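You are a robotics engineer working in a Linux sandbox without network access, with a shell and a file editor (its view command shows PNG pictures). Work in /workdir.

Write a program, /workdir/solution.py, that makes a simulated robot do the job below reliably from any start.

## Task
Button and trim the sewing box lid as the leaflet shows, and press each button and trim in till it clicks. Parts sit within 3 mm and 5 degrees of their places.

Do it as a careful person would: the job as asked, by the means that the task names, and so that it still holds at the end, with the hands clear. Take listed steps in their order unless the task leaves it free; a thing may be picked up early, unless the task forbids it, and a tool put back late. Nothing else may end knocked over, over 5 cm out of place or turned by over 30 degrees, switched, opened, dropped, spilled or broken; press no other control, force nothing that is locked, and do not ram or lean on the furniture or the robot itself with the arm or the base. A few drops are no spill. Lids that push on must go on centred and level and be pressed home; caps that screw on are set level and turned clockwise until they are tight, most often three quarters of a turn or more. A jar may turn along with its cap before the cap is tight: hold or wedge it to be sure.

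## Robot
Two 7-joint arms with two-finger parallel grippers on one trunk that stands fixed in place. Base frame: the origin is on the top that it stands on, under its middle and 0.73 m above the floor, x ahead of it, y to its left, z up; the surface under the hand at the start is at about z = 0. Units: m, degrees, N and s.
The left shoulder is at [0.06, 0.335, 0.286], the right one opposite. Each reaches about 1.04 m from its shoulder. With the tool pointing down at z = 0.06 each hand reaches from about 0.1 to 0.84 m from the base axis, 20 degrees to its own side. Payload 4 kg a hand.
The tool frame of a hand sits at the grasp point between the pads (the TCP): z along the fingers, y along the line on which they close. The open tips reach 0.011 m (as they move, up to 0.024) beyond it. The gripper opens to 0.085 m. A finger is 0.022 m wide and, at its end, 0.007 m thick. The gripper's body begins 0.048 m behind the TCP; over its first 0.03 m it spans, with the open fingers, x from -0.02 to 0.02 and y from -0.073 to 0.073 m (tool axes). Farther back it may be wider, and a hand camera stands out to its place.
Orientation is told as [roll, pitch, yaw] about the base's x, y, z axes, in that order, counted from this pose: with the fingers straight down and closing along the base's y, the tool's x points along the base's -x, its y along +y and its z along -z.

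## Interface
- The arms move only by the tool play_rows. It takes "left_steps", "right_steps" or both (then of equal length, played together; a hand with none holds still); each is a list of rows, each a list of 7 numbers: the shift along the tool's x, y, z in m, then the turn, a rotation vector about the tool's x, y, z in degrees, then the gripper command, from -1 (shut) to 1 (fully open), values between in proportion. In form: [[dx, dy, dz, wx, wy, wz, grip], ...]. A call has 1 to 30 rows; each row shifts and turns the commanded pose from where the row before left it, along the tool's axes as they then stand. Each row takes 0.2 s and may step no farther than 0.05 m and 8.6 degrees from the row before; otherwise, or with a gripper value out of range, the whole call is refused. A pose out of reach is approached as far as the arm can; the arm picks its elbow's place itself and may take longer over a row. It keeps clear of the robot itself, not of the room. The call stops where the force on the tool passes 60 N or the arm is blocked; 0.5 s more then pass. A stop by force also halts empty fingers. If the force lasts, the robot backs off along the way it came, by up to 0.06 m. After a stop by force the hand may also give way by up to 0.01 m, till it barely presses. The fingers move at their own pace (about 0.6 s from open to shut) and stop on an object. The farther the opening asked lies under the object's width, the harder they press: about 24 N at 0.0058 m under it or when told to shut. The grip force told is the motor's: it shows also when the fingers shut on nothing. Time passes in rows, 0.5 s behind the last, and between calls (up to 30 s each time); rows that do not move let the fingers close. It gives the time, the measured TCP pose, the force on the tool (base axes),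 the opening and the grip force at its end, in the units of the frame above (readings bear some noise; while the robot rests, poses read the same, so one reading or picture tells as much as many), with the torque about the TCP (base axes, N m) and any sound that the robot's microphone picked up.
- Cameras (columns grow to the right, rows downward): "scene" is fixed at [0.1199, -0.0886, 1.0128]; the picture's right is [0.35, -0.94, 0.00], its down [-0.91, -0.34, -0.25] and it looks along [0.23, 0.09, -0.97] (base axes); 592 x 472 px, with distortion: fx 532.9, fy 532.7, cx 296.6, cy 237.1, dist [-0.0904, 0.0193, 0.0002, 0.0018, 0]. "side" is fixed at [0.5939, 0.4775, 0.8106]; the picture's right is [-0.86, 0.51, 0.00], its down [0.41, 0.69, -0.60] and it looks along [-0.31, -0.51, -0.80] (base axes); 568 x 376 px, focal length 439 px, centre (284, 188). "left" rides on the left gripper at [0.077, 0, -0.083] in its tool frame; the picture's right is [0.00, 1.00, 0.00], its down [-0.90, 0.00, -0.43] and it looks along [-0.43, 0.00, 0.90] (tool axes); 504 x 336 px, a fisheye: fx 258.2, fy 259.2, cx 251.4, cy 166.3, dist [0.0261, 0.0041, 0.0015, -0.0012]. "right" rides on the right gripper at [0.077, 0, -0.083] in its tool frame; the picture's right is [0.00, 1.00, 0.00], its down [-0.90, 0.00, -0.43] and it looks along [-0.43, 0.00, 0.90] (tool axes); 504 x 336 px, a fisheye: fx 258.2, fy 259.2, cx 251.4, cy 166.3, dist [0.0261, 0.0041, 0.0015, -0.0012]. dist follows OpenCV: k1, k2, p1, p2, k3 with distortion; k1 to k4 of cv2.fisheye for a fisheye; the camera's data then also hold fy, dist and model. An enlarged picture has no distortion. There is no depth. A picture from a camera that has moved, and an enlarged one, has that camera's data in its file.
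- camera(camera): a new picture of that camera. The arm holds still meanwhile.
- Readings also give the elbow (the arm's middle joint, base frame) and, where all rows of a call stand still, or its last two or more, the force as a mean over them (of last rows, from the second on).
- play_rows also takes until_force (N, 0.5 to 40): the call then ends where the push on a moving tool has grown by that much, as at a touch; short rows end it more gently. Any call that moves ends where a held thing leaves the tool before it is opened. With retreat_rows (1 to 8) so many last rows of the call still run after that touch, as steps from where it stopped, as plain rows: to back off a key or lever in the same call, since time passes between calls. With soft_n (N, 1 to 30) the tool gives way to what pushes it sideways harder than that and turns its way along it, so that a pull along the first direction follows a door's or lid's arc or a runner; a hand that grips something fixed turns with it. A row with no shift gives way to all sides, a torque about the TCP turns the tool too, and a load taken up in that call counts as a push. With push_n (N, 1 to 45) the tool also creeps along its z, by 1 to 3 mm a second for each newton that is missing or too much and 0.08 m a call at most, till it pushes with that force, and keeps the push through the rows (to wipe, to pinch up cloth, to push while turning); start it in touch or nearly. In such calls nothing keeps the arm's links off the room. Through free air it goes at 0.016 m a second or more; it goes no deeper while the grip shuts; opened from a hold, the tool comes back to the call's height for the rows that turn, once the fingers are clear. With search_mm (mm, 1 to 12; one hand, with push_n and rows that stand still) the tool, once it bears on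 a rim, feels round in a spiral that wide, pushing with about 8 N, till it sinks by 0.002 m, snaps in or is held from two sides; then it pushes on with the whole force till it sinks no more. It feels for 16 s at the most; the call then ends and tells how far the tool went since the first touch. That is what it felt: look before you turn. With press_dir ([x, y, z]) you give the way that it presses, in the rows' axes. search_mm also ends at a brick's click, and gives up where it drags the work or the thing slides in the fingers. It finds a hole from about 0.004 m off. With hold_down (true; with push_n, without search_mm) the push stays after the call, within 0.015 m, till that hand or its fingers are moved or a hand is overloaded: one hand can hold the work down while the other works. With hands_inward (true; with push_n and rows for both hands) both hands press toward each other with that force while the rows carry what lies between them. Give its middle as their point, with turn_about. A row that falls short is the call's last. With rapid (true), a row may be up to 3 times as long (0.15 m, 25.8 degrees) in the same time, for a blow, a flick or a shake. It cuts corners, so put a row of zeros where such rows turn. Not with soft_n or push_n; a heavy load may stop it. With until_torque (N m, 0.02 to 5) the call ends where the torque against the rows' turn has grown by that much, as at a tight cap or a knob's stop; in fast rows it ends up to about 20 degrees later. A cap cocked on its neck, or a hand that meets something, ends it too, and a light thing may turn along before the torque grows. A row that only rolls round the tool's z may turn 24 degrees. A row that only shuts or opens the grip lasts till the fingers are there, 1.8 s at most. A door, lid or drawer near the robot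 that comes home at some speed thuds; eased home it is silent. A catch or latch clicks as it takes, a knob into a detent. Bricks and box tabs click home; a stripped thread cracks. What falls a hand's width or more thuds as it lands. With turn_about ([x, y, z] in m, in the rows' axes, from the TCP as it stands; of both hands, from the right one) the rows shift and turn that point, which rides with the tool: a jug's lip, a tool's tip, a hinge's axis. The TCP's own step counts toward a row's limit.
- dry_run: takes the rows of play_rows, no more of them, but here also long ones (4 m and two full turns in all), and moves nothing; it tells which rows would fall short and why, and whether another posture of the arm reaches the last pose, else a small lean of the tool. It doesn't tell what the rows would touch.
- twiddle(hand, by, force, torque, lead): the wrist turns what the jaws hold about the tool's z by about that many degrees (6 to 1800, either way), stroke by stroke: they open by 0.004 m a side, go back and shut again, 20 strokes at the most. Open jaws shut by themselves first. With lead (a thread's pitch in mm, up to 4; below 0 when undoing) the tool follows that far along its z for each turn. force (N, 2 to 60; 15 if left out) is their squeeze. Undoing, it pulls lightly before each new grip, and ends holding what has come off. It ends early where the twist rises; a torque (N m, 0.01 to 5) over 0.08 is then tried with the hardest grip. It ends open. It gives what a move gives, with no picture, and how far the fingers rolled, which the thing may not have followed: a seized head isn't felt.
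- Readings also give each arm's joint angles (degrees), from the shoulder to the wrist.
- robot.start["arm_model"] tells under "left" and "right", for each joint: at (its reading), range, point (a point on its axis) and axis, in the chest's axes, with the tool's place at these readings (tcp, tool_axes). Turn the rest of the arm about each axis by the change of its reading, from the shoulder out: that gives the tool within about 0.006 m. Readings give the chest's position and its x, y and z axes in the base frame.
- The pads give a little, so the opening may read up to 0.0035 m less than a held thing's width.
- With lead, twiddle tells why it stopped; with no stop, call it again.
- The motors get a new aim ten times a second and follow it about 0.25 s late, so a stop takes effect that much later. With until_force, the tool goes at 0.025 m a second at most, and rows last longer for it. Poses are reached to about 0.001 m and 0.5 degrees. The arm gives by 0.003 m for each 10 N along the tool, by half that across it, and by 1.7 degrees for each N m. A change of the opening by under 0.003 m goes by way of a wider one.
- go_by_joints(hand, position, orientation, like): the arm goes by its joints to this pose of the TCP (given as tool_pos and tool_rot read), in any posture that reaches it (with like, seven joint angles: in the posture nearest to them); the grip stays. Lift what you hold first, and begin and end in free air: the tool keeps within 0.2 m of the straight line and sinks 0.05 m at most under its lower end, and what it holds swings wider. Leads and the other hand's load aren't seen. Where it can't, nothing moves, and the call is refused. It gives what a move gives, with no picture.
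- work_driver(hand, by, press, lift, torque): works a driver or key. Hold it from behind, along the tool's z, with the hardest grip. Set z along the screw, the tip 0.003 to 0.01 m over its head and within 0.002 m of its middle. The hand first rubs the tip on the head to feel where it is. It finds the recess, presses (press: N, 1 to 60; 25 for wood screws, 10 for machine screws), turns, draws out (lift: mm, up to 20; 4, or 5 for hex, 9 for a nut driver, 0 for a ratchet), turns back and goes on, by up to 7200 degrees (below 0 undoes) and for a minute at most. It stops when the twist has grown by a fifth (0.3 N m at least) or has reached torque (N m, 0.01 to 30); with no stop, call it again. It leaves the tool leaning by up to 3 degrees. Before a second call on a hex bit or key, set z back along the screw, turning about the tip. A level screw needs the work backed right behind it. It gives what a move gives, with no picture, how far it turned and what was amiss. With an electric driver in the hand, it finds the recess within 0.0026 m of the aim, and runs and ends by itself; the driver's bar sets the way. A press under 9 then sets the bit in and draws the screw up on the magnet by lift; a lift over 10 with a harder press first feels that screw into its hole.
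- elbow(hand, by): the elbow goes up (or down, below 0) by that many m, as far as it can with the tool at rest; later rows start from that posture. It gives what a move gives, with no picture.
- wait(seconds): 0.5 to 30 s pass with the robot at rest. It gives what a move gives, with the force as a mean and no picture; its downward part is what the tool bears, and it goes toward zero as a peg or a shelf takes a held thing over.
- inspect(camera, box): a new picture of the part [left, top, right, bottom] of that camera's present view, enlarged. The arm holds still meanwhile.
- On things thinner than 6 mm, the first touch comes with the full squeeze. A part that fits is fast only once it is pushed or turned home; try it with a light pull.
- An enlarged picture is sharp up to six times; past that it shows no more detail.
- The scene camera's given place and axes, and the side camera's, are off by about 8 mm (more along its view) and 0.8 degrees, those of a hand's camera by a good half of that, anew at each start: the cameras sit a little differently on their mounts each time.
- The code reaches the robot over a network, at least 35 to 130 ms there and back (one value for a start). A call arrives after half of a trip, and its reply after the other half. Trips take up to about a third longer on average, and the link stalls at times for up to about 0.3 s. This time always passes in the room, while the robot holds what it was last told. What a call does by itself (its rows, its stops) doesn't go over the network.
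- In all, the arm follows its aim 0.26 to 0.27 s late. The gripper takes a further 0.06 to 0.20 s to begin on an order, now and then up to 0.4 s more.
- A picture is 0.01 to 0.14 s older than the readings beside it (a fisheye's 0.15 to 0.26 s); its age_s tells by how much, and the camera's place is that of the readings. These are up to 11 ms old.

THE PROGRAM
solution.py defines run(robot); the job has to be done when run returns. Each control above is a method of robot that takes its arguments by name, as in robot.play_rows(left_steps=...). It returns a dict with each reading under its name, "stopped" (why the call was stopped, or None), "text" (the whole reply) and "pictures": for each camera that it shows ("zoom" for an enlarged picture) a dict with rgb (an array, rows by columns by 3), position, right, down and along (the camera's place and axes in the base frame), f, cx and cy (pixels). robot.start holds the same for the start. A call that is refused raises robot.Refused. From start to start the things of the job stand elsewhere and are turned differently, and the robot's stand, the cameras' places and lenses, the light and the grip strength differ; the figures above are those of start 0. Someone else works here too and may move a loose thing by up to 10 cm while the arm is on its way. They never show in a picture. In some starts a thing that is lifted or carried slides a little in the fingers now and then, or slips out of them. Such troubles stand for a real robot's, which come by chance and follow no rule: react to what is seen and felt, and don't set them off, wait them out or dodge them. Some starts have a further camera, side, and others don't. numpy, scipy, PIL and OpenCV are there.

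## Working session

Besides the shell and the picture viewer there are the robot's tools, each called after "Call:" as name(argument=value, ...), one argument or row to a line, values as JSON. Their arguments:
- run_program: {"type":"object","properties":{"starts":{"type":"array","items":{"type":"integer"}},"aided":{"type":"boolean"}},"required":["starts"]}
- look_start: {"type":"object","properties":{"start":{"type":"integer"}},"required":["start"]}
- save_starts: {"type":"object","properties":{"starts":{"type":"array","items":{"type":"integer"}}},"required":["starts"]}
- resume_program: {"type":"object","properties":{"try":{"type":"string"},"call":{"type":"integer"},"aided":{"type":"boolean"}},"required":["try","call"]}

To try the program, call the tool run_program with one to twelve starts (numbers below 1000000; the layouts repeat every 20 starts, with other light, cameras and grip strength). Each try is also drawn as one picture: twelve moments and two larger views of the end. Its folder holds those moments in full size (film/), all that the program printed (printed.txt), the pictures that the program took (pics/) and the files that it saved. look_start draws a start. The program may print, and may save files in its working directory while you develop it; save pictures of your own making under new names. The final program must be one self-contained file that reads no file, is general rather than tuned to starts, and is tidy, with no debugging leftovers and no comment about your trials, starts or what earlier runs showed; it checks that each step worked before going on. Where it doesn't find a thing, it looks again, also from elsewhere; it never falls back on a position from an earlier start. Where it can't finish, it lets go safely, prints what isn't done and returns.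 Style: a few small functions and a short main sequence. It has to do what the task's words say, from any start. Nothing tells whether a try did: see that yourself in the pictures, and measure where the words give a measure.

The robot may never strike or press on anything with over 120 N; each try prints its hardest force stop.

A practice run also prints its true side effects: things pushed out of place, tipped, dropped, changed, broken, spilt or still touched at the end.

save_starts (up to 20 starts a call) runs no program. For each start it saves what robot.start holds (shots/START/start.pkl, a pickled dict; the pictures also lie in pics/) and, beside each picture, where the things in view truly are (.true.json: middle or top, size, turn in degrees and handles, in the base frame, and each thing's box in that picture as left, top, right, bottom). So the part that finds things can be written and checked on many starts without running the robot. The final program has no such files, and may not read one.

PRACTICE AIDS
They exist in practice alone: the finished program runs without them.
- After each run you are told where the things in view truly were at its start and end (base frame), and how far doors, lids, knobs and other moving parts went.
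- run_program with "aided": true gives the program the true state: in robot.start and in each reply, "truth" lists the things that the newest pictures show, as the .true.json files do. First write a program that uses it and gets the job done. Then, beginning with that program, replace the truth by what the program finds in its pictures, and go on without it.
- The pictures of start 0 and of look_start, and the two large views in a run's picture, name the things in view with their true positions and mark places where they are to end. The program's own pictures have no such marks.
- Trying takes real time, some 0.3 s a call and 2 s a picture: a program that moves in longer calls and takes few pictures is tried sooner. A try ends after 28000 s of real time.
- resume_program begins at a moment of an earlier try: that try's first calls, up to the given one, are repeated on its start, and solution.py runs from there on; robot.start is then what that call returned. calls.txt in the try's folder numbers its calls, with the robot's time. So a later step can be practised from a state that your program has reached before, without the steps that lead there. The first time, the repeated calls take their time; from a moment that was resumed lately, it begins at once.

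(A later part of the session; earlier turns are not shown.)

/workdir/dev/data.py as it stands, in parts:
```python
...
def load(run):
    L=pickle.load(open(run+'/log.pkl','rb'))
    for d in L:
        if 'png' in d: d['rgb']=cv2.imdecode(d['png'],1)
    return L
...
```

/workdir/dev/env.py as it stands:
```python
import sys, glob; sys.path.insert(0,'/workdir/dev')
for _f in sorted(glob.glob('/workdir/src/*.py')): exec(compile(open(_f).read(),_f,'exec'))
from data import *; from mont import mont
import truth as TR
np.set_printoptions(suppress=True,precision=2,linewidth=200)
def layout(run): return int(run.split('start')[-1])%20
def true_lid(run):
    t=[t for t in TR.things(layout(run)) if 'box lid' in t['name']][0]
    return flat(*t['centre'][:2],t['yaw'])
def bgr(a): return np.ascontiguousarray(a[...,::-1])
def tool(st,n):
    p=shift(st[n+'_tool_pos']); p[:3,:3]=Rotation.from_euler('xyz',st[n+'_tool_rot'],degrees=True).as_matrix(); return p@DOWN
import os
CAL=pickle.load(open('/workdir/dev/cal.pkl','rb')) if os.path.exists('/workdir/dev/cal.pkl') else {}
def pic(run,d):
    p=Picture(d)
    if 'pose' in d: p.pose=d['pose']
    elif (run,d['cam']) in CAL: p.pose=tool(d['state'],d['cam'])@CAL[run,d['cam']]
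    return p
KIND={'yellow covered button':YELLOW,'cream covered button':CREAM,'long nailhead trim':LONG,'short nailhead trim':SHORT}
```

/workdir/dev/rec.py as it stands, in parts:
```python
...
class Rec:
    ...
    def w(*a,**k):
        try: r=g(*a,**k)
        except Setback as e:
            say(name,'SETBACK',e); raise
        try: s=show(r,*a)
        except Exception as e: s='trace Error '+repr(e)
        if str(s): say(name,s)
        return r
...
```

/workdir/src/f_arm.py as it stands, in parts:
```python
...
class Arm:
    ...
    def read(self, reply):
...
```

View /workdir/dev/a.png

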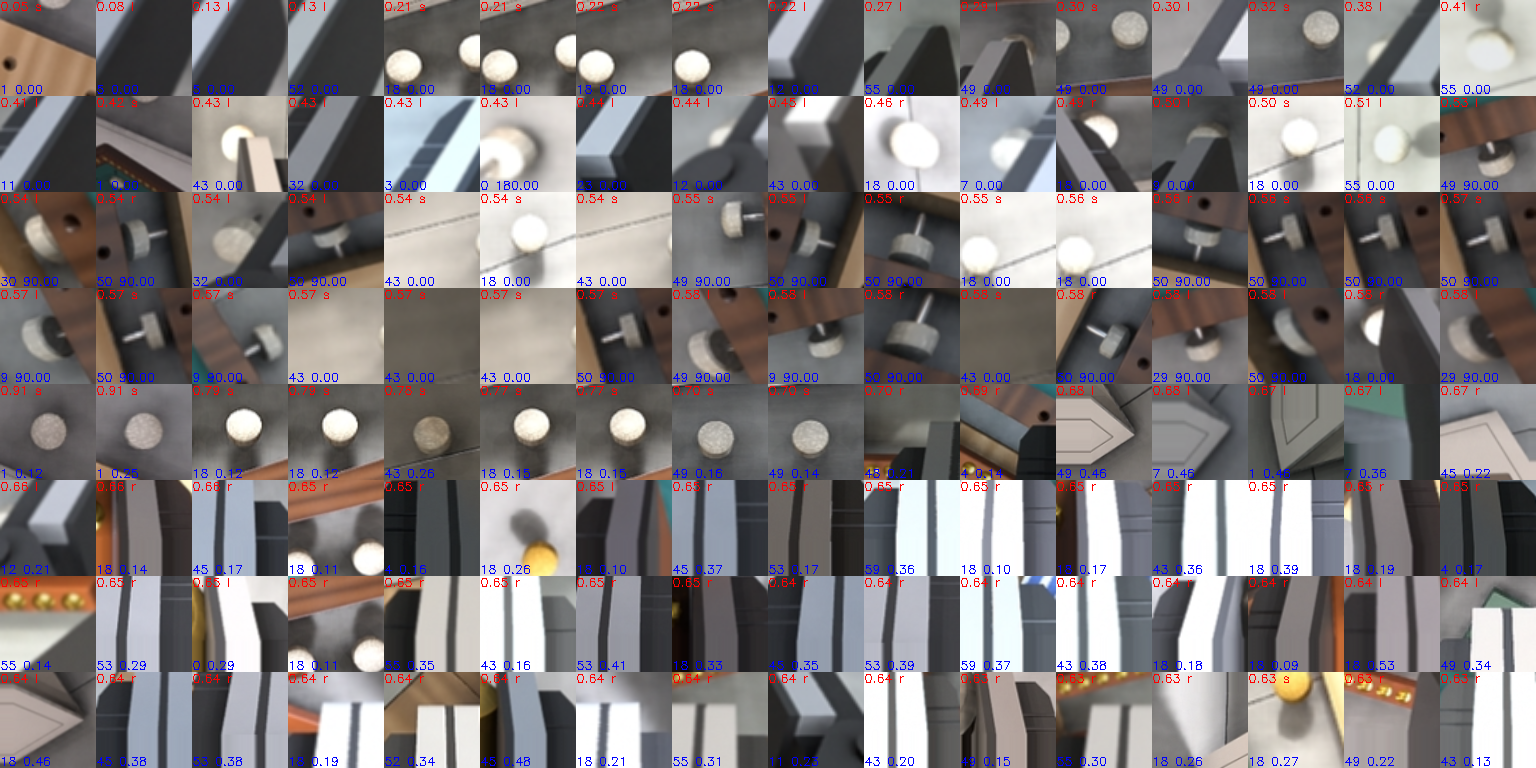

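```bash
cd /workdir && cat > dev/v4.py <<'E'
exec(open('/workdir/dev/env.py').read())
W=pickle.load(open('/workdir/dev/wide.pkl','rb'))
print({(w['run'],tuple(t['centre'])) for w in W for t in w['T'] if norm(np.array(t['centre'][:2])-true_lid(w['run'])[:2,3])>.38})
L=pickle.load(open('/workdir/runs/014_start52/log.pkl','rb'))
for d in L[-3:]: print(d['call'],d['cam'],{k:v for k,v in d['state'].items() if 'pos' in k or 'joint' in k})
E
python3 dev/v4.py; tail -8 runs/014_start52/calls.txt; cat dev/mock.py; cat dev/drop.py; cat dev/build.sh
```

```text
{('010_start0', (0.32, 0.553, 0.289))}
650 scene {'left_tool_pos': [0.3203, 0.5538, 0.3147], 'left_joint angles': [-38.8, 5.4, 2.5, 99.4, -0.4, 75.3, 61.5], 'right_tool_pos': [0.3203, -0.5542, 0.3139], 'right_joint angles': [-34.3, 5.3, 7.6, 99.7, -0.8, 75.1, 62.1], 'chest position': [0.0001, -0.0001, 0.2858]}
653 left {'left_tool_pos': [0.4802, 0.4383, 0.343], 'left_joint angles': [-23.3, 12.9, -0.5, 86.5, -11.8, 76.1, 70.1], 'right_tool_pos': [0.3205, -0.5537, 0.3139], 'right_joint angles': [-34.2, 5.3, 7.5, 99.7, -0.8, 75.1, 62.1], 'chest position': [0.0001, -0.0001, 0.2858]}
656 right {'left_tool_pos': [0.4803, 0.4382, 0.343], 'left_joint angles': [-23.2, 12.9, -0.5, 86.5, -11.8, 76.1, 70.1], 'right_tool_pos': [0.2162, 0.1697, 0.3319], 'right_joint angles': [65.9, 28.3, 1.1, 65.6, -12.9, 85.2, 86.1], 'chest position': [0.0001, -0.0001, 0.2858]}
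650 1152.4 s inspect
651 1155.3 s go_by_joints
652 1156.4 s wait
653 1156.5 s inspect
654 1162.5 s go_by_joints
655 1163.7 s wait
656 1163.7 s inspect
657 1169.7 s go_by_joints
# kinematic mock with stubbed vision: python3 dev/mock.py [seeds]  (runs /workdir/solution.py)
import sys, os, pickle, glob, io, contextlib, time
os.makedirs('/tmp/mock',exist_ok=True); os.chdir('/tmp/mock')
SRC=open('/workdir/solution.py').read(); cut=SRC.find('# ---- development'); cut=len(SRC) if cut<0 else cut
OBST=[d for d in pickle.load(open('/workdir/runs/010_start1/log.pkl','rb')) if 'obstacles' in d][-1]['obstacles'][5:]
exec(compile(SRC[:cut],'solution.py','exec'))
MOUNT=shift([.077,0,-.083]); MOUNT[:3,:3]=np.column_stack([[0,1,0],unit(np.array([-.9,0,-.43])),unit(np.array([-.43,0,.9]))])
class Mock:
    class Refused(Exception): pass
    def __init__(s,seed):
        s.rng=rng=np.random.default_rng(seed); s.t=0; s.heard=None
        s.lid=flat(rng.uniform(.335,.38),rng.uniform(-.185,-.06),rng.uniform(85,95)); s.seats=sum(leaflet_steps(),[])
        s.pose={'left':shift([.43,.15,.3])@turn(Z*40.)@DOWN,'right':shift([.45,-.29,.27])@turn(-Z*40.)@DOWN}; s.w={'left':.085,'right':.085}; s.held={}
        s.kin={}
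        for n in s.pose: s.kin[n]=a=Arm.__new__(Arm); a.mirror=np.diag([1.,1. if n=='left' else -1.,1,1])
        s.q={n:s.kin[n].posture(s.pose[n]) for n in s.pose}; s.parts=[]
        for i,k in enumerate([YELLOW]*4+[CREAM]*4):
            p=flat(.13+.08*(i%2),-.2+.1*(i//2),rng.uniform(0,360))@DOWN@turn(Y*float(rng.choice([0,0,0,58,90,180])))
            s.parts.append([k,s.ground(k,p),False])
        s.parts[0][1]=s.lid@s.seats[0].pose if seed%2 else s.parts[0][1]
        for i,k in enumerate([LONG,SHORT]*2):
            s.parts.append([k,s.ground(k,flat(.36,s.lid[1,3]-.17-.04*i,rng.uniform(-5,5))@DOWN@turn(X*float(rng.choice([0,0,90,180])))),False])
        s.start=s.reply()
    def ground(s,k,p):
        e=apply(p,np.vstack([k.extremes,np.linspace(k.tips[0],k.tips[-1],9)]))
        return shift(Z*(lid_heights(s.seats,apply(inv(s.lid),e))-e[:,2]).max())@p
    def reply(s,stopped=None):
        s.t+=1; r=dict(stopped=stopped,text='every row is in reach',time_s=s.t,heard=s.heard,pictures={}); s.heard=None
        for n,p in s.pose.items():
            r.update({n+'_tool_pos':p[:3,3].tolist(),n+'_tool_rot':roll_pitch_yaw(p@DOWN).tolist(),n+'_joint angles':list(s.q[n]),n+'_ft_force':[0,0,0],n+'_gripper_width':s.w[n],n+'_finger_force':0})
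        return r
    def move(s,n,p):
        s.pose[n]=p; q=s.kin[n].posture(p)
        if q is not None: s.q[n]=q
        if n in s.held: s.held[n][0][1]=p@s.held[n][1]
    def wait(s,seconds): return s.reply()
    def dry_run(s,**k): return s.reply()
    def go_by_joints(s,hand,position,orientation,like):
        p=shift(position); p[:3,:3]=Rotation.from_euler('xyz',orientation,degrees=True).as_matrix(); s.move(hand,p@DOWN); return s.reply()
    def play_rows(s,until_force=None,**k):
        import json; json.dumps(k)
        n='left' if 'left_steps' in k else 'right'; rows=k[n+'_steps']; assert 0<len(rows)<=30
        for r in rows:
            assert norm(r[:3])<=.05 and norm(r[3:6])<=8.6 and -1<=r[6]<=1,r
            s.move(n,s.pose[n]@shift(r[:3])@turn(np.array(r[3:6],float))); w=(r[6]+1)*.0425; tip=apply(s.pose[n],TIP*Z)
            if n in s.held and w>s.w[n]:
                part=s.held.pop(n)[0]
                if not s.held:
                    near=[q for q in s.seats if norm((s.lid@q.pose-part[1])[:3,3])<.012]
                    part[1]=s.lid@near[0].pose if near else s.ground(*part[:2])
            if n not in s.held:
                for part in s.parts if w==0 and s.w[n]>0 else ():
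                    e=apply(inv(s.pose[n])@part[1],np.vstack([np.linspace(a,b,25) for a in part[0].extremes[::5] for b in part[0].extremes[::3]]+[part[0].tips]) if not part[0].is_button else part[0].extremes)
                    e=e[(abs(e[:,0])<.011)&(e[:,2]<TIP)&(e[:,2]>0)&(abs(e[:,1])<s.w[n]/2)]
                    if len(e):
                        h=inv(s.pose[n])@part[1]; s.held[n]=part,h
                        s.w[n]=(.004 if len(e)==1 else .0212) if part[0].is_button else .014 if abs(h[1,1])>.7 else .01
                if n not in s.held: s.w[n]=w
            for part in s.parts if until_force else ():
                for q in s.seats:
                    d=(part[1]-s.lid@q.pose)[:3,3]
                    if norm(d[:2])<.003 and d[2]<.0001 and (n in s.held and s.held[n][0] is part or s.w[n]==0 and q.covers(apply(inv(s.lid),tip),0) and tip[2]<q.pose[2,3]+q.kind.size[2]+.0005):
                        if not part[2]: part[2]=True; s.heard='snap'
                        return s.reply('force')
        return s.reply()
    def picture(s,camera):
        p=s.pose[camera]@MOUNT if camera!='scene' else shift([.2,-.09,1.])@DOWN
        return dict(rgb=np.full((336,504,3),128,np.uint8),position=p[:3,3],right=p[:3,0],down=p[:3,1],along=p[:3,2],f=258,cx=252,cy=168)
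    def camera(s,camera): return dict(pictures={camera:s.picture(camera)})
    def inspect(s,camera,box): return dict(pictures={'zoom':dict(s.picture(camera),f=150)})
def sightings(picture,kind,around,reach):
    return [(.9,shift([*kind.middle(p)[:2],.02])@turn(Z*yaw_of(p[:,0]))@DOWN) for k,p,done in W.parts if k is kind and not done and abs(p[:2,3]-around[:2]).max()<reach]
def fit_part(pictures,kind,s): return .5,min((p for k,p,_ in W.parts if k is kind),key=lambda p:norm((kind.middle(p)-s[:3,3])[:2]))
def refine(outlines,pose,reaches): return .5,pose
def find_pad(*a): return W.lid
def fit_lid(*a): return W.lid,np.eye(4)
def find_leaflet(*a): return OBST
def find_holes(picture,lid,seats): return [(h,apply(inv(picture.pose)@W.lid,h)) for q in seats for h in q.holes]
exec(compile('\n'*SRC[:cut].count('\n')+SRC[cut:],'solution.py','exec'))
for seed in map(int,sys.argv[1:] or [1,2]):
    W=Mock(seed); t0=time.time(); out=io.StringIO()
    with contextlib.redirect_stdout(out): run(W)
    print(seed,sum(p[2] for p in W.parts),'seated',W.t,'calls',round(time.time()-t0),'s |',out.getvalue().replace('Looking again: the ','').replace('\n',' ')[-400:])
if os.path.exists('trace.txt'): os.system("grep -B7 Error trace.txt | head -20")


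# ---- development: throw in drops
import random
DROPS=random.Random(); P_DROP=0.3
def maybe_drop(arm,goal,p,speed):
    if arm.kind and DROPS.random()<p:
        way=(inv(arm.pose)@goal)[:3,3]*DROPS.uniform(.15,1); n=int(norm(way)/speed)+1
        g=2*(arm.width+.005)/.085-1; k=max(n-4,0)
        arm.robot.play_rows(**{arm.name+'_steps':[[*(way/n).tolist(),0,0,0,-1]]*k+[[*(way/n).tolist(),0,0,0,g]]*(n-k)})
        say('INJECTED DROP SETBACK',arm.kind.name); arm.jaws(0)
_travel,_push=Arm.travel,push_in
def travel(arm,pose):
    if norm((arm.pose-pose)[:3,3])<.45 and min(arm.pose[0,3],pose[0,3])>.17: maybe_drop(arm,pose,P_DROP,.02)
    _travel(arm,pose)
Arm.travel=travel
def push_in(arm,pose):
    maybe_drop(arm,shift(Z*(arm.kind.tips[0,2]+4*MM))@pose,P_DROP/2,.004)
    return _push(arm,pose)
def main(r):
    DROPS.seed(str(r.start['left_tool_pos'])+str(r.start['left_ft_force'])); _run(r)
#!/bin/bash
# dev/build.sh [extra files]: src + recorder (+ extras) -> solution.py
cd /workdir; cat src/*.py dev/rec.py "$@" > solution.py; python3 -m py_compile solution.py && wc -l solution.py
```

```bash
cd /workdir && cat dev/truth.py; python3 dev/truth.py | cut -c1-420
```

```text
import json,glob
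def things(s, base='shots'):
    out={}
    for f in glob.glob(f'/workdir/{base}/{s}/pics/000_*.true.json'):
        for t in json.load(open(f))['things']:
            out[(t['name'],tuple(t.get('centre',t.get('top',[0]))))]=t
    return [out[k] for k in sorted(out)]
if __name__=='__main__':
    ab={'cream covered button':'C','yellow covered button':'Y','long nailhead trim':'L','short nailhead trim':'S','tufted sewing box lid':'lid','trim rest':'rest','button block':'block','tufted lid leaflet':'leaf'}
    for s in range(20):
        print('--',s)
        T=things(s)
        for grp in (('lid','rest','block','leaf'),('C','Y'),('L','S')):
            print('  ','; '.join(f"{ab[t['name']]} {int(t['centre'][0]*1000)},{int(t['centre'][1]*1000)},{int(t['centre'][2]*1000)}"+(f" y{t['yaw']:.0f}" if grp[0]!='C' else '')+(f" T{t['tilt']}" if t['tilt'] else '') for t in T if ab.get(t['name']) in grp))
        o=[t for t in T if t['name'] not in ab]
        if o: print(o)
-- 0
   block 356,135,10 y-90; rest 376,-314,8 y-86; leaf 625,-90,133 y-90; lid 335,-70,19 y87
   C 176,203,14; C 202,174,14 T180; C 439,271,14; C 499,159,14; Y 180,-100,14; Y 383,161,20; Y 483,46,14; Y 593,163,14
   L 378,-334,17 y4; L 483,-121,10 y-89; S 375,-294,17 y-86; S 451,-382,14 y95 T5
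-- 1
   block 356,35,10 y-90; leaf 630,-194,133 y-90; lid 356,-175,19 y-90
   C 124,-96,14; C 143,-188,14; C 223,17,14; C 503,-201,14; Y 204,-174,14; Y 436,127,14; Y 500,2,14; Y 516,52,14
   L 347,-345,17 y4; L 353,-425,17 y4; S 350,-385,17 y-86; S 406,-510,10 y81 T180
[{'name': 'cross stretcher', 'centre': [0.381, 0.245, 0.006], 'size': [0.212, 0.024, 0.011], 'yaw': -90.0, 'tilt': 0, 'foot_top_z': [0.0, 0.011], 'box': [361, 106, 475, 134]}]
-- 2
   block 356,35,10 y-90; lid 380,-157,19 y-88
   C 136,-31,14; C 160,-135,14; C 181,41,14; C 251,-185,14; Y 196,-203,14; Y 374,134,14; Y 435,119,14; Y 534,46,14
   L 326,-332,17 y9; L 338,-411,17 y9; S 332,-371,17 y-81; S 415,-449,14 y-87 T5
[{'name': 'blue remnant', 'centre': [0.31, -0.61, 0.013], 'corners': [[0.234, -0.691, 0.001], [0.364, -0.701, 0.001], [0.371, -0.531, 0.001], [0.208, -0.528, 0.005]], 'top_z': 0.046, 'own_corners': [[0.208, -0.528, 0.005], [0.234, -0.691, 0.001], [0.364, -0.701, 0.001], [0.371, -0.531, 0.001]], 'lies_open': 0.38, 'box': [-53, 29, 6, 146]}, {'name': 'red remnant', 'centre': [0.506, -0.609, 0.013], 'corners': [[0.416, 
-- 3
   block 354,21,10 y-90; lid 348,-174,19 y-86
   C 123,-169,14; C 178,-19,14; C 303,105,14; C 551,43,14; Y 204,-122,14; Y 453,98,14; Y 481,-66,14; Y 502,45,14 T180
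   L 366,-425,17 y0; L 366,-345,17 y0; S 366,-385,17 y-90; S 436,-471,14 y91 T5
[{'name': 'blue remnant', 'centre': [0.31, -0.61, 0.013], 'corners': [[0.234, -0.69, 0.001], [0.364, -0.7, 0.001], [0.371, -0.531, 0.001], [0.208, -0.528, 0.005]], 'top_z': 0.046, 'own_corners': [[0.208, -0.528, 0.005], [0.234, -0.69, 0.001], [0.364, -0.7, 0.001], [0.371, -0.531, 0.001]], 'lies_open': 0.38, 'box': [-53, 32, 14, 154]}, {'name': 'red remnant', 'centre': [0.506, -0.609, 0.013], 'corners': [[0.417, -0.66
-- 4
   rest 387,-359,8 y-92; leaf 625,-140,133 y-90; lid 353,-130,19 y-92
   C 98,1,14; C 118,-79,14; C 162,135,14; C 491,-38,14; Y 221,22,14; Y 361,163,14; Y 445,173,14; Y 518,153,14
   L 386,-379,17 y-2; L 388,-299,17 y-2; S 385,-419,17 y-92; S 387,-339,17 y-92
[{'name': 'blue remnant', 'centre': [0.31, -0.56, 0.013], 'corners': [[0.234, -0.64, 0.001], [0.364, -0.65, 0.001], [0.371, -0.481, 0.001], [0.208, -0.478, 0.005]], 'top_z': 0.046, 'own_corners': [[0.208, -0.478, 0.005], [0.234, -0.64, 0.001], [0.364, -0.65, 0.001], [0.371, -0.481, 0.001]], 'lies_open': 0.38, 'box': [-43, -62, 42, 68]}]
-- 5
   leaf 626,-224,133 y-89; lid 356,-175,19 y-90
   C 194,-51,14; C 385,-8,19 T8; C 478,-16,14; C 506,52,14; Y 109,-50,14; Y 182,-202,14; Y 204,-161,14; Y 433,-22,11 T96
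   L 360,-425,17 y0; L 360,-345,17 y0; S 360,-465,17 y-90; S 360,-385,17 y-90
[{'name': 'blue remnant', 'centre': [0.31, -0.61, 0.013], 'corners': [[0.234, -0.691, 0.001], [0.364, -0.701, 0.001], [0.371, -0.531, 0.001], [0.208, -0.528, 0.005]], 'top_z': 0.046, 'own_corners': [[0.208, -0.528, 0.005], [0.234, -0.691, 0.001], [0.364, -0.701, 0.001], [0.371, -0.531, 0.001]], 'lies_open': 0.38, 'box': [-44, -55, 31, 72]}, {'name': 'red remnant', 'centre': [0.506, -0.609, 0.013], 'corners': [[0.416,
-- 6
   block 356,35,10 y-90; lid 362,-181,19 y-88
   C 173,-129,14; C 193,-186,14; C 365,177,14; C 431,-22,14; Y 169,-83,14; Y 199,58,14; Y 501,97,14; Y 546,70,14
   L 355,-348,17 y3; L 359,-428,17 y3; S 357,-388,17 y-87; S 360,-468,17 y-87
[{'name': 'blue remnant', 'centre': [0.31, -0.61, 0.013], 'corners': [[0.234, -0.691, 0.001], [0.364, -0.701, 0.001], [0.371, -0.531, 0.001], [0.208, -0.528, 0.005]], 'top_z': 0.046, 'own_corners': [[0.208, -0.528, 0.005], [0.234, -0.691, 0.001], [0.364, -0.701, 0.001], [0.371, -0.531, 0.001]], 'lies_open': 0.38, 'box': [-53, 25, 8, 143]}, {'name': 'red remnant', 'centre': [0.506, -0.609, 0.013], 'corners': [[0.416, 
-- 7
   rest 384,-309,8 y-88; leaf 625,-90,133 y-90; lid 356,-75,19 y-90
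   C 76,49,14; C 162,-17,14; C 210,87,14; C 484,85,14; Y 273,200,14; Y 373,192,14 T134; Y 492,-161,14; Y 506,216,14
   L 382,-249,17 y2; L 384,-329,17 y2; S 383,-289,17 y-88; S 385,-369,17 y-88
[{'name': 'red remnant', 'centre': [0.506, -0.509, 0.013], 'corners': [[0.417, -0.566, 0.003], [0.579, -0.597, 0.001], [0.598, -0.435, 0.009], [0.418, -0.432, 0.03]], 'top_z': 0.04, 'own_corners': [[0.442, -0.446, 0.001], [0.417, -0.566, 0.003], [0.566, -0.594, 0.001], [0.598, -0.435, 0.009]], 'lies_open': 0.39, 'box': [-17, 43, 65, 148]}]
-- 8
   block 367,96,10 y-88; rest 359,-358,8 y-91; lid 356,-125,19 y-90
   C 222,-83,14; C 229,67,14; C 312,29,14; C 346,183,14 T180; Y 153,40,14; Y 435,200,14; Y 485,184,14; Y 490,-8,14
   L 358,-378,17 y-1; L 490,-170,10 y97; S 358,-418,17 y-91; S 359,-338,17 y-91
[{'name': 'red remnant', 'centre': [0.506, -0.559, 0.013], 'corners': [[0.417, -0.616, 0.003], [0.579, -0.647, 0.001], [0.598, -0.485, 0.009], [0.418, -0.482, 0.03]], 'top_z': 0.04, 'own_corners': [[0.442, -0.496, 0.001], [0.417, -0.616, 0.003], [0.566, -0.644, 0.001], [0.598, -0.485, 0.009]], 'lies_open': 0.39, 'box': [-33, 145, 31, 229]}]
-- 9
   block 344,71,10 y-89; lid 356,-175,19 y-90
   C 177,6,14; C 386,-31,11 T90; C 484,-214,14; C 485,-167,14; Y 229,-85,14; Y 436,144,14; Y 501,-41,14; Y 551,78,14
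   L 353,-426,17 y-2; L 356,-346,17 y-2; S 286,-477,14 y96 T5; S 355,-386,17 y-92
[{'name': 'blue remnant', 'centre': [0.31, -0.61, 0.013], 'corners': [[0.234, -0.69, 0.001], [0.364, -0.7, 0.001], [0.371, -0.531, 0.001], [0.208, -0.528, 0.005]], 'top_z': 0.046, 'own_corners': [[0.208, -0.528, 0.005], [0.234, -0.69, 0.001], [0.364, -0.7, 0.001], [0.371, -0.531, 0.001]], 'lies_open': 0.38, 'box': [-48, 26, 30, 144]}, {'name': 'red remnant', 'centre': [0.506, -0.609, 0.013], 'corners': [[0.417, -0.66
-- 10
   leaf 623,-202,133 y-90; lid 363,-179,19 y-88
   C 223,-151,14; C 408,-31,10 T90; C 488,-55,14; C 546,94,14; Y 153,-95,14; Y 158,-48,14; Y 161,63,14; Y 226,31,14
   L 356,-425,17 y0; L 356,-345,17 y0; S 265,-482,13 y111 T4; S 356,-385,17 y-90
[{'name': 'blue remnant', 'centre': [0.31, -0.61, 0.013], 'corners': [[0.234, -0.69, 0.001], [0.364, -0.7, 0.001], [0.371, -0.531, 0.001], [0.208, -0.528, 0.005]], 'top_z': 0.046, 'own_corners': [[0.208, -0.528, 0.005], [0.234, -0.69, 0.001], [0.364, -0.7, 0.001], [0.371, -0.531, 0.001]], 'lies_open': 0.38, 'box': [-43, -35, 13, 69]}, {'name': 'red remnant', 'centre': [0.506, -0.609, 0.013], 'corners': [[0.417, -0.66
-- 11
   block 356,35,10 y-90; rest 354,-399,8 y-86; leaf 621,-166,133 y-91; lid 356,-175,19 y-90
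   C 131,-6,14; C 215,-39,14; C 393,174,14; C 492,-99,14; Y 181,-84,14; Y 214,-201,14; Y 490,-2,14; Y 578,118,14
   L 351,-339,17 y4; L 356,-419,17 y4; S 353,-379,17 y-86; S 358,-459,17 y-86
-- 12
   leaf 626,-217,133 y-90; lid 356,-175,19 y-90
   C 99,-67,14; C 202,-57,14; C 207,-5,14; C 490,-62,14; Y 105,52,14; Y 299,-31,14 T180; Y 503,120,14; Y 529,71,14
   L 324,-350,17 y2; L 327,-430,17 y2; S 237,-486,13 y105 T4; S 333,-390,17 y-97
[{'name': 'blue remnant', 'centre': [0.31, -0.61, 0.013], 'corners': [[0.234, -0.691, 0.001], [0.364, -0.701, 0.001], [0.371, -0.531, 0.001], [0.208, -0.528, 0.005]], 'top_z': 0.046, 'own_corners': [[0.208, -0.528, 0.005], [0.234, -0.691, 0.001], [0.364, -0.701, 0.001], [0.371, -0.531, 0.001]], 'lies_open': 0.38, 'box': [-45, -53, 36, 74]}, {'name': 'red remnant', 'centre': [0.506, -0.609, 0.013], 'corners': [[0.416,
-- 13
   rest 380,-309,8 y-89; leaf 627,-93,133 y-89; lid 355,-74,19 y-89
   C 138,5,14; C 441,223,14; C 484,-154,14; C 491,-11,14; Y 124,59,14; Y 185,147,14; Y 215,-59,14; Y 386,261,13 T17
   L 379,-249,17 y1; L 380,-329,17 y1; S 380,-289,17 y-89; S 381,-369,17 y-89
[{'name': 'red remnant', 'centre': [0.506, -0.509, 0.013], 'corners': [[0.417, -0.566, 0.003], [0.579, -0.597, 0.001], [0.598, -0.435, 0.009], [0.418, -0.432, 0.03]], 'top_z': 0.04, 'own_corners': [[0.442, -0.446, 0.001], [0.417, -0.566, 0.003], [0.566, -0.594, 0.001], [0.598, -0.435, 0.009]], 'lies_open': 0.39, 'box': [-44, 42, 33, 152]}]
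-- 14
   leaf 625,-90,133 y-90; lid 356,-75,19 y-90
   C 110,-60,14; C 187,-28,14; C 221,-120,14; C 486,14,14; Y 197,198,14; Y 383,210,14; Y 431,243,14; Y 495,67,14
   L 371,-322,17 y-2; L 373,-242,17 y-2; S 359,-415,10 y96 T180; S 372,-282,17 y-92
[{'name': 'blue remnant', 'centre': [0.31, -0.51, 0.013], 'corners': [[0.234, -0.59, 0.001], [0.364, -0.6, 0.001], [0.371, -0.431, 0.001], [0.209, -0.426, 0.004]], 'top_z': 0.046, 'own_corners': [[0.209, -0.426, 0.004], [0.234, -0.59, 0.001], [0.364, -0.6, 0.001], [0.371, -0.431, 0.001]], 'lies_open': 0.38, 'box': [-43, -77, 63, 67]}, {'name': 'red remnant', 'centre': [0.506, -0.509, 0.013], 'corners': [[0.417, -0.56
-- 15
   block 356,135,10 y-90; rest 374,-312,8 y-90; leaf 631,-138,133 y-90; lid 356,-75,19 y-90
   C 127,-28,14; C 433,250,14; C 496,-103,14; C 507,181,14; Y 128,108,14; Y 485,9,14; Y 488,-54,14; Y 620,117,14
   L 373,-252,17 y0; L 374,-332,17 y0; S 374,-372,17 y-90; S 374,-292,17 y-90
-- 16
   rest 384,-297,8 y-83; leaf 628,-100,133 y-91; lid 350,-58,19 y-91
   C 156,-49,14; C 363,202,14; C 495,90,14; C 505,160,14; Y 162,156,14; Y 209,76,14; Y 424,216,14; Y 505,289,14
   L 376,-237,17 y7; L 386,-317,17 y7; S 381,-277,17 y-83; S 419,-409,10 y-99 T180
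[{'name': 'red remnant', 'centre': [0.506, -0.509, 0.013], 'corners': [[0.417, -0.566, 0.003], [0.579, -0.597, 0.001], [0.598, -0.435, 0.009], [0.417, -0.432, 0.029]], 'top_z': 0.04, 'own_corners': [[0.443, -0.447, 0.001], [0.417, -0.566, 0.003], [0.566, -0.594, 0.001], [0.598, -0.435, 0.009]], 'lies_open': 0.39, 'box': [-39, 44, 33, 146]}]
-- 17
   block 356,135,10 y-90; lid 357,-71,19 y-86
   C 104,8,14; C 273,204,14; C 461,257,14; C 490,-5,14; Y 177,178,14; Y 200,-141,14; Y 490,45,14; Y 507,187,14
   L 371,-320,17 y-3; L 375,-241,17 y-3; S 370,-360,17 y-93; S 373,-280,17 y-93
[{'name': 'blue remnant', 'centre': [0.31, -0.51, 0.013], 'corners': [[0.234, -0.59, 0.001], [0.364, -0.6, 0.001], [0.371, -0.431, 0.001], [0.208, -0.428, 0.005]], 'top_z': 0.046, 'own_corners': [[0.208, -0.428, 0.005], [0.234, -0.59, 0.001], [0.364, -0.6, 0.001], [0.371, -0.431, 0.001]], 'lies_open': 0.38, 'box': [-50, -12, 16, 113]}, {'name': 'red remnant', 'centre': [0.506, -0.509, 0.013], 'corners': [[0.417, -0.5
-- 18
   rest 356,-405,8 y-90; lid 354,-175,19 y-92
   C 155,-114,14; C 400,105,14; C 480,-161,14; C 486,-116,14; Y 202,5,14; Y 343,96,14; Y 364,161,14; Y 517,107,14
   L 356,-425,17 y0; L 356,-345,17 y0; S 356,-465,17 y-90; S 356,-385,17 y-90
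[{'name': 'blue remnant', 'centre': [0.31, -0.61, 0.013], 'corners': [[0.234, -0.691, 0.001], [0.364, -0.701, 0.001], [0.371, -0.531, 0.001], [0.208, -0.528, 0.005]], 'top_z': 0.046, 'own_corners': [[0.208, -0.528, 0.005], [0.234, -0.691, 0.001], [0.364, -0.701, 0.001], [0.371, -0.531, 0.001]], 'lies_open': 0.38, 'box': [-35, 33, 33, 136]}, {'name': 'red remnant', 'centre': [0.506, -0.609, 0.013], 'corners': [[0.416,
-- 19
   leaf 617,-192,133 y-92; lid 356,-175,19 y-90
   C 160,34,8 T58; C 435,119,14; C 470,172,14; C 479,-166,14; Y 102,-56,14; Y 204,-183,14; Y 210,-110,14; Y 480,-25,14
   L 334,-343,17 y5; L 341,-423,17 y5; S 337,-383,17 y-85; S 344,-463,17 y-85
[{'name': 'blue remnant', 'centre': [0.31, -0.61, 0.013], 'corners': [[0.234, -0.691, 0.001], [0.364, -0.701, 0.001], [0.371, -0.531, 0.001], [0.208, -0.528, 0.005]], 'top_z': 0.046, 'own_corners': [[0.208, -0.528, 0.005], [0.234, -0.691, 0.001], [0.364, -0.701, 0.001], [0.371, -0.531, 0.001]], 'lies_open': 0.38, 'box': [-44, -59, 42, 71]}, {'name': 'red remnant', 'centre': [0.506, -0.609, 0.013], 'corners': [[0.416,
```

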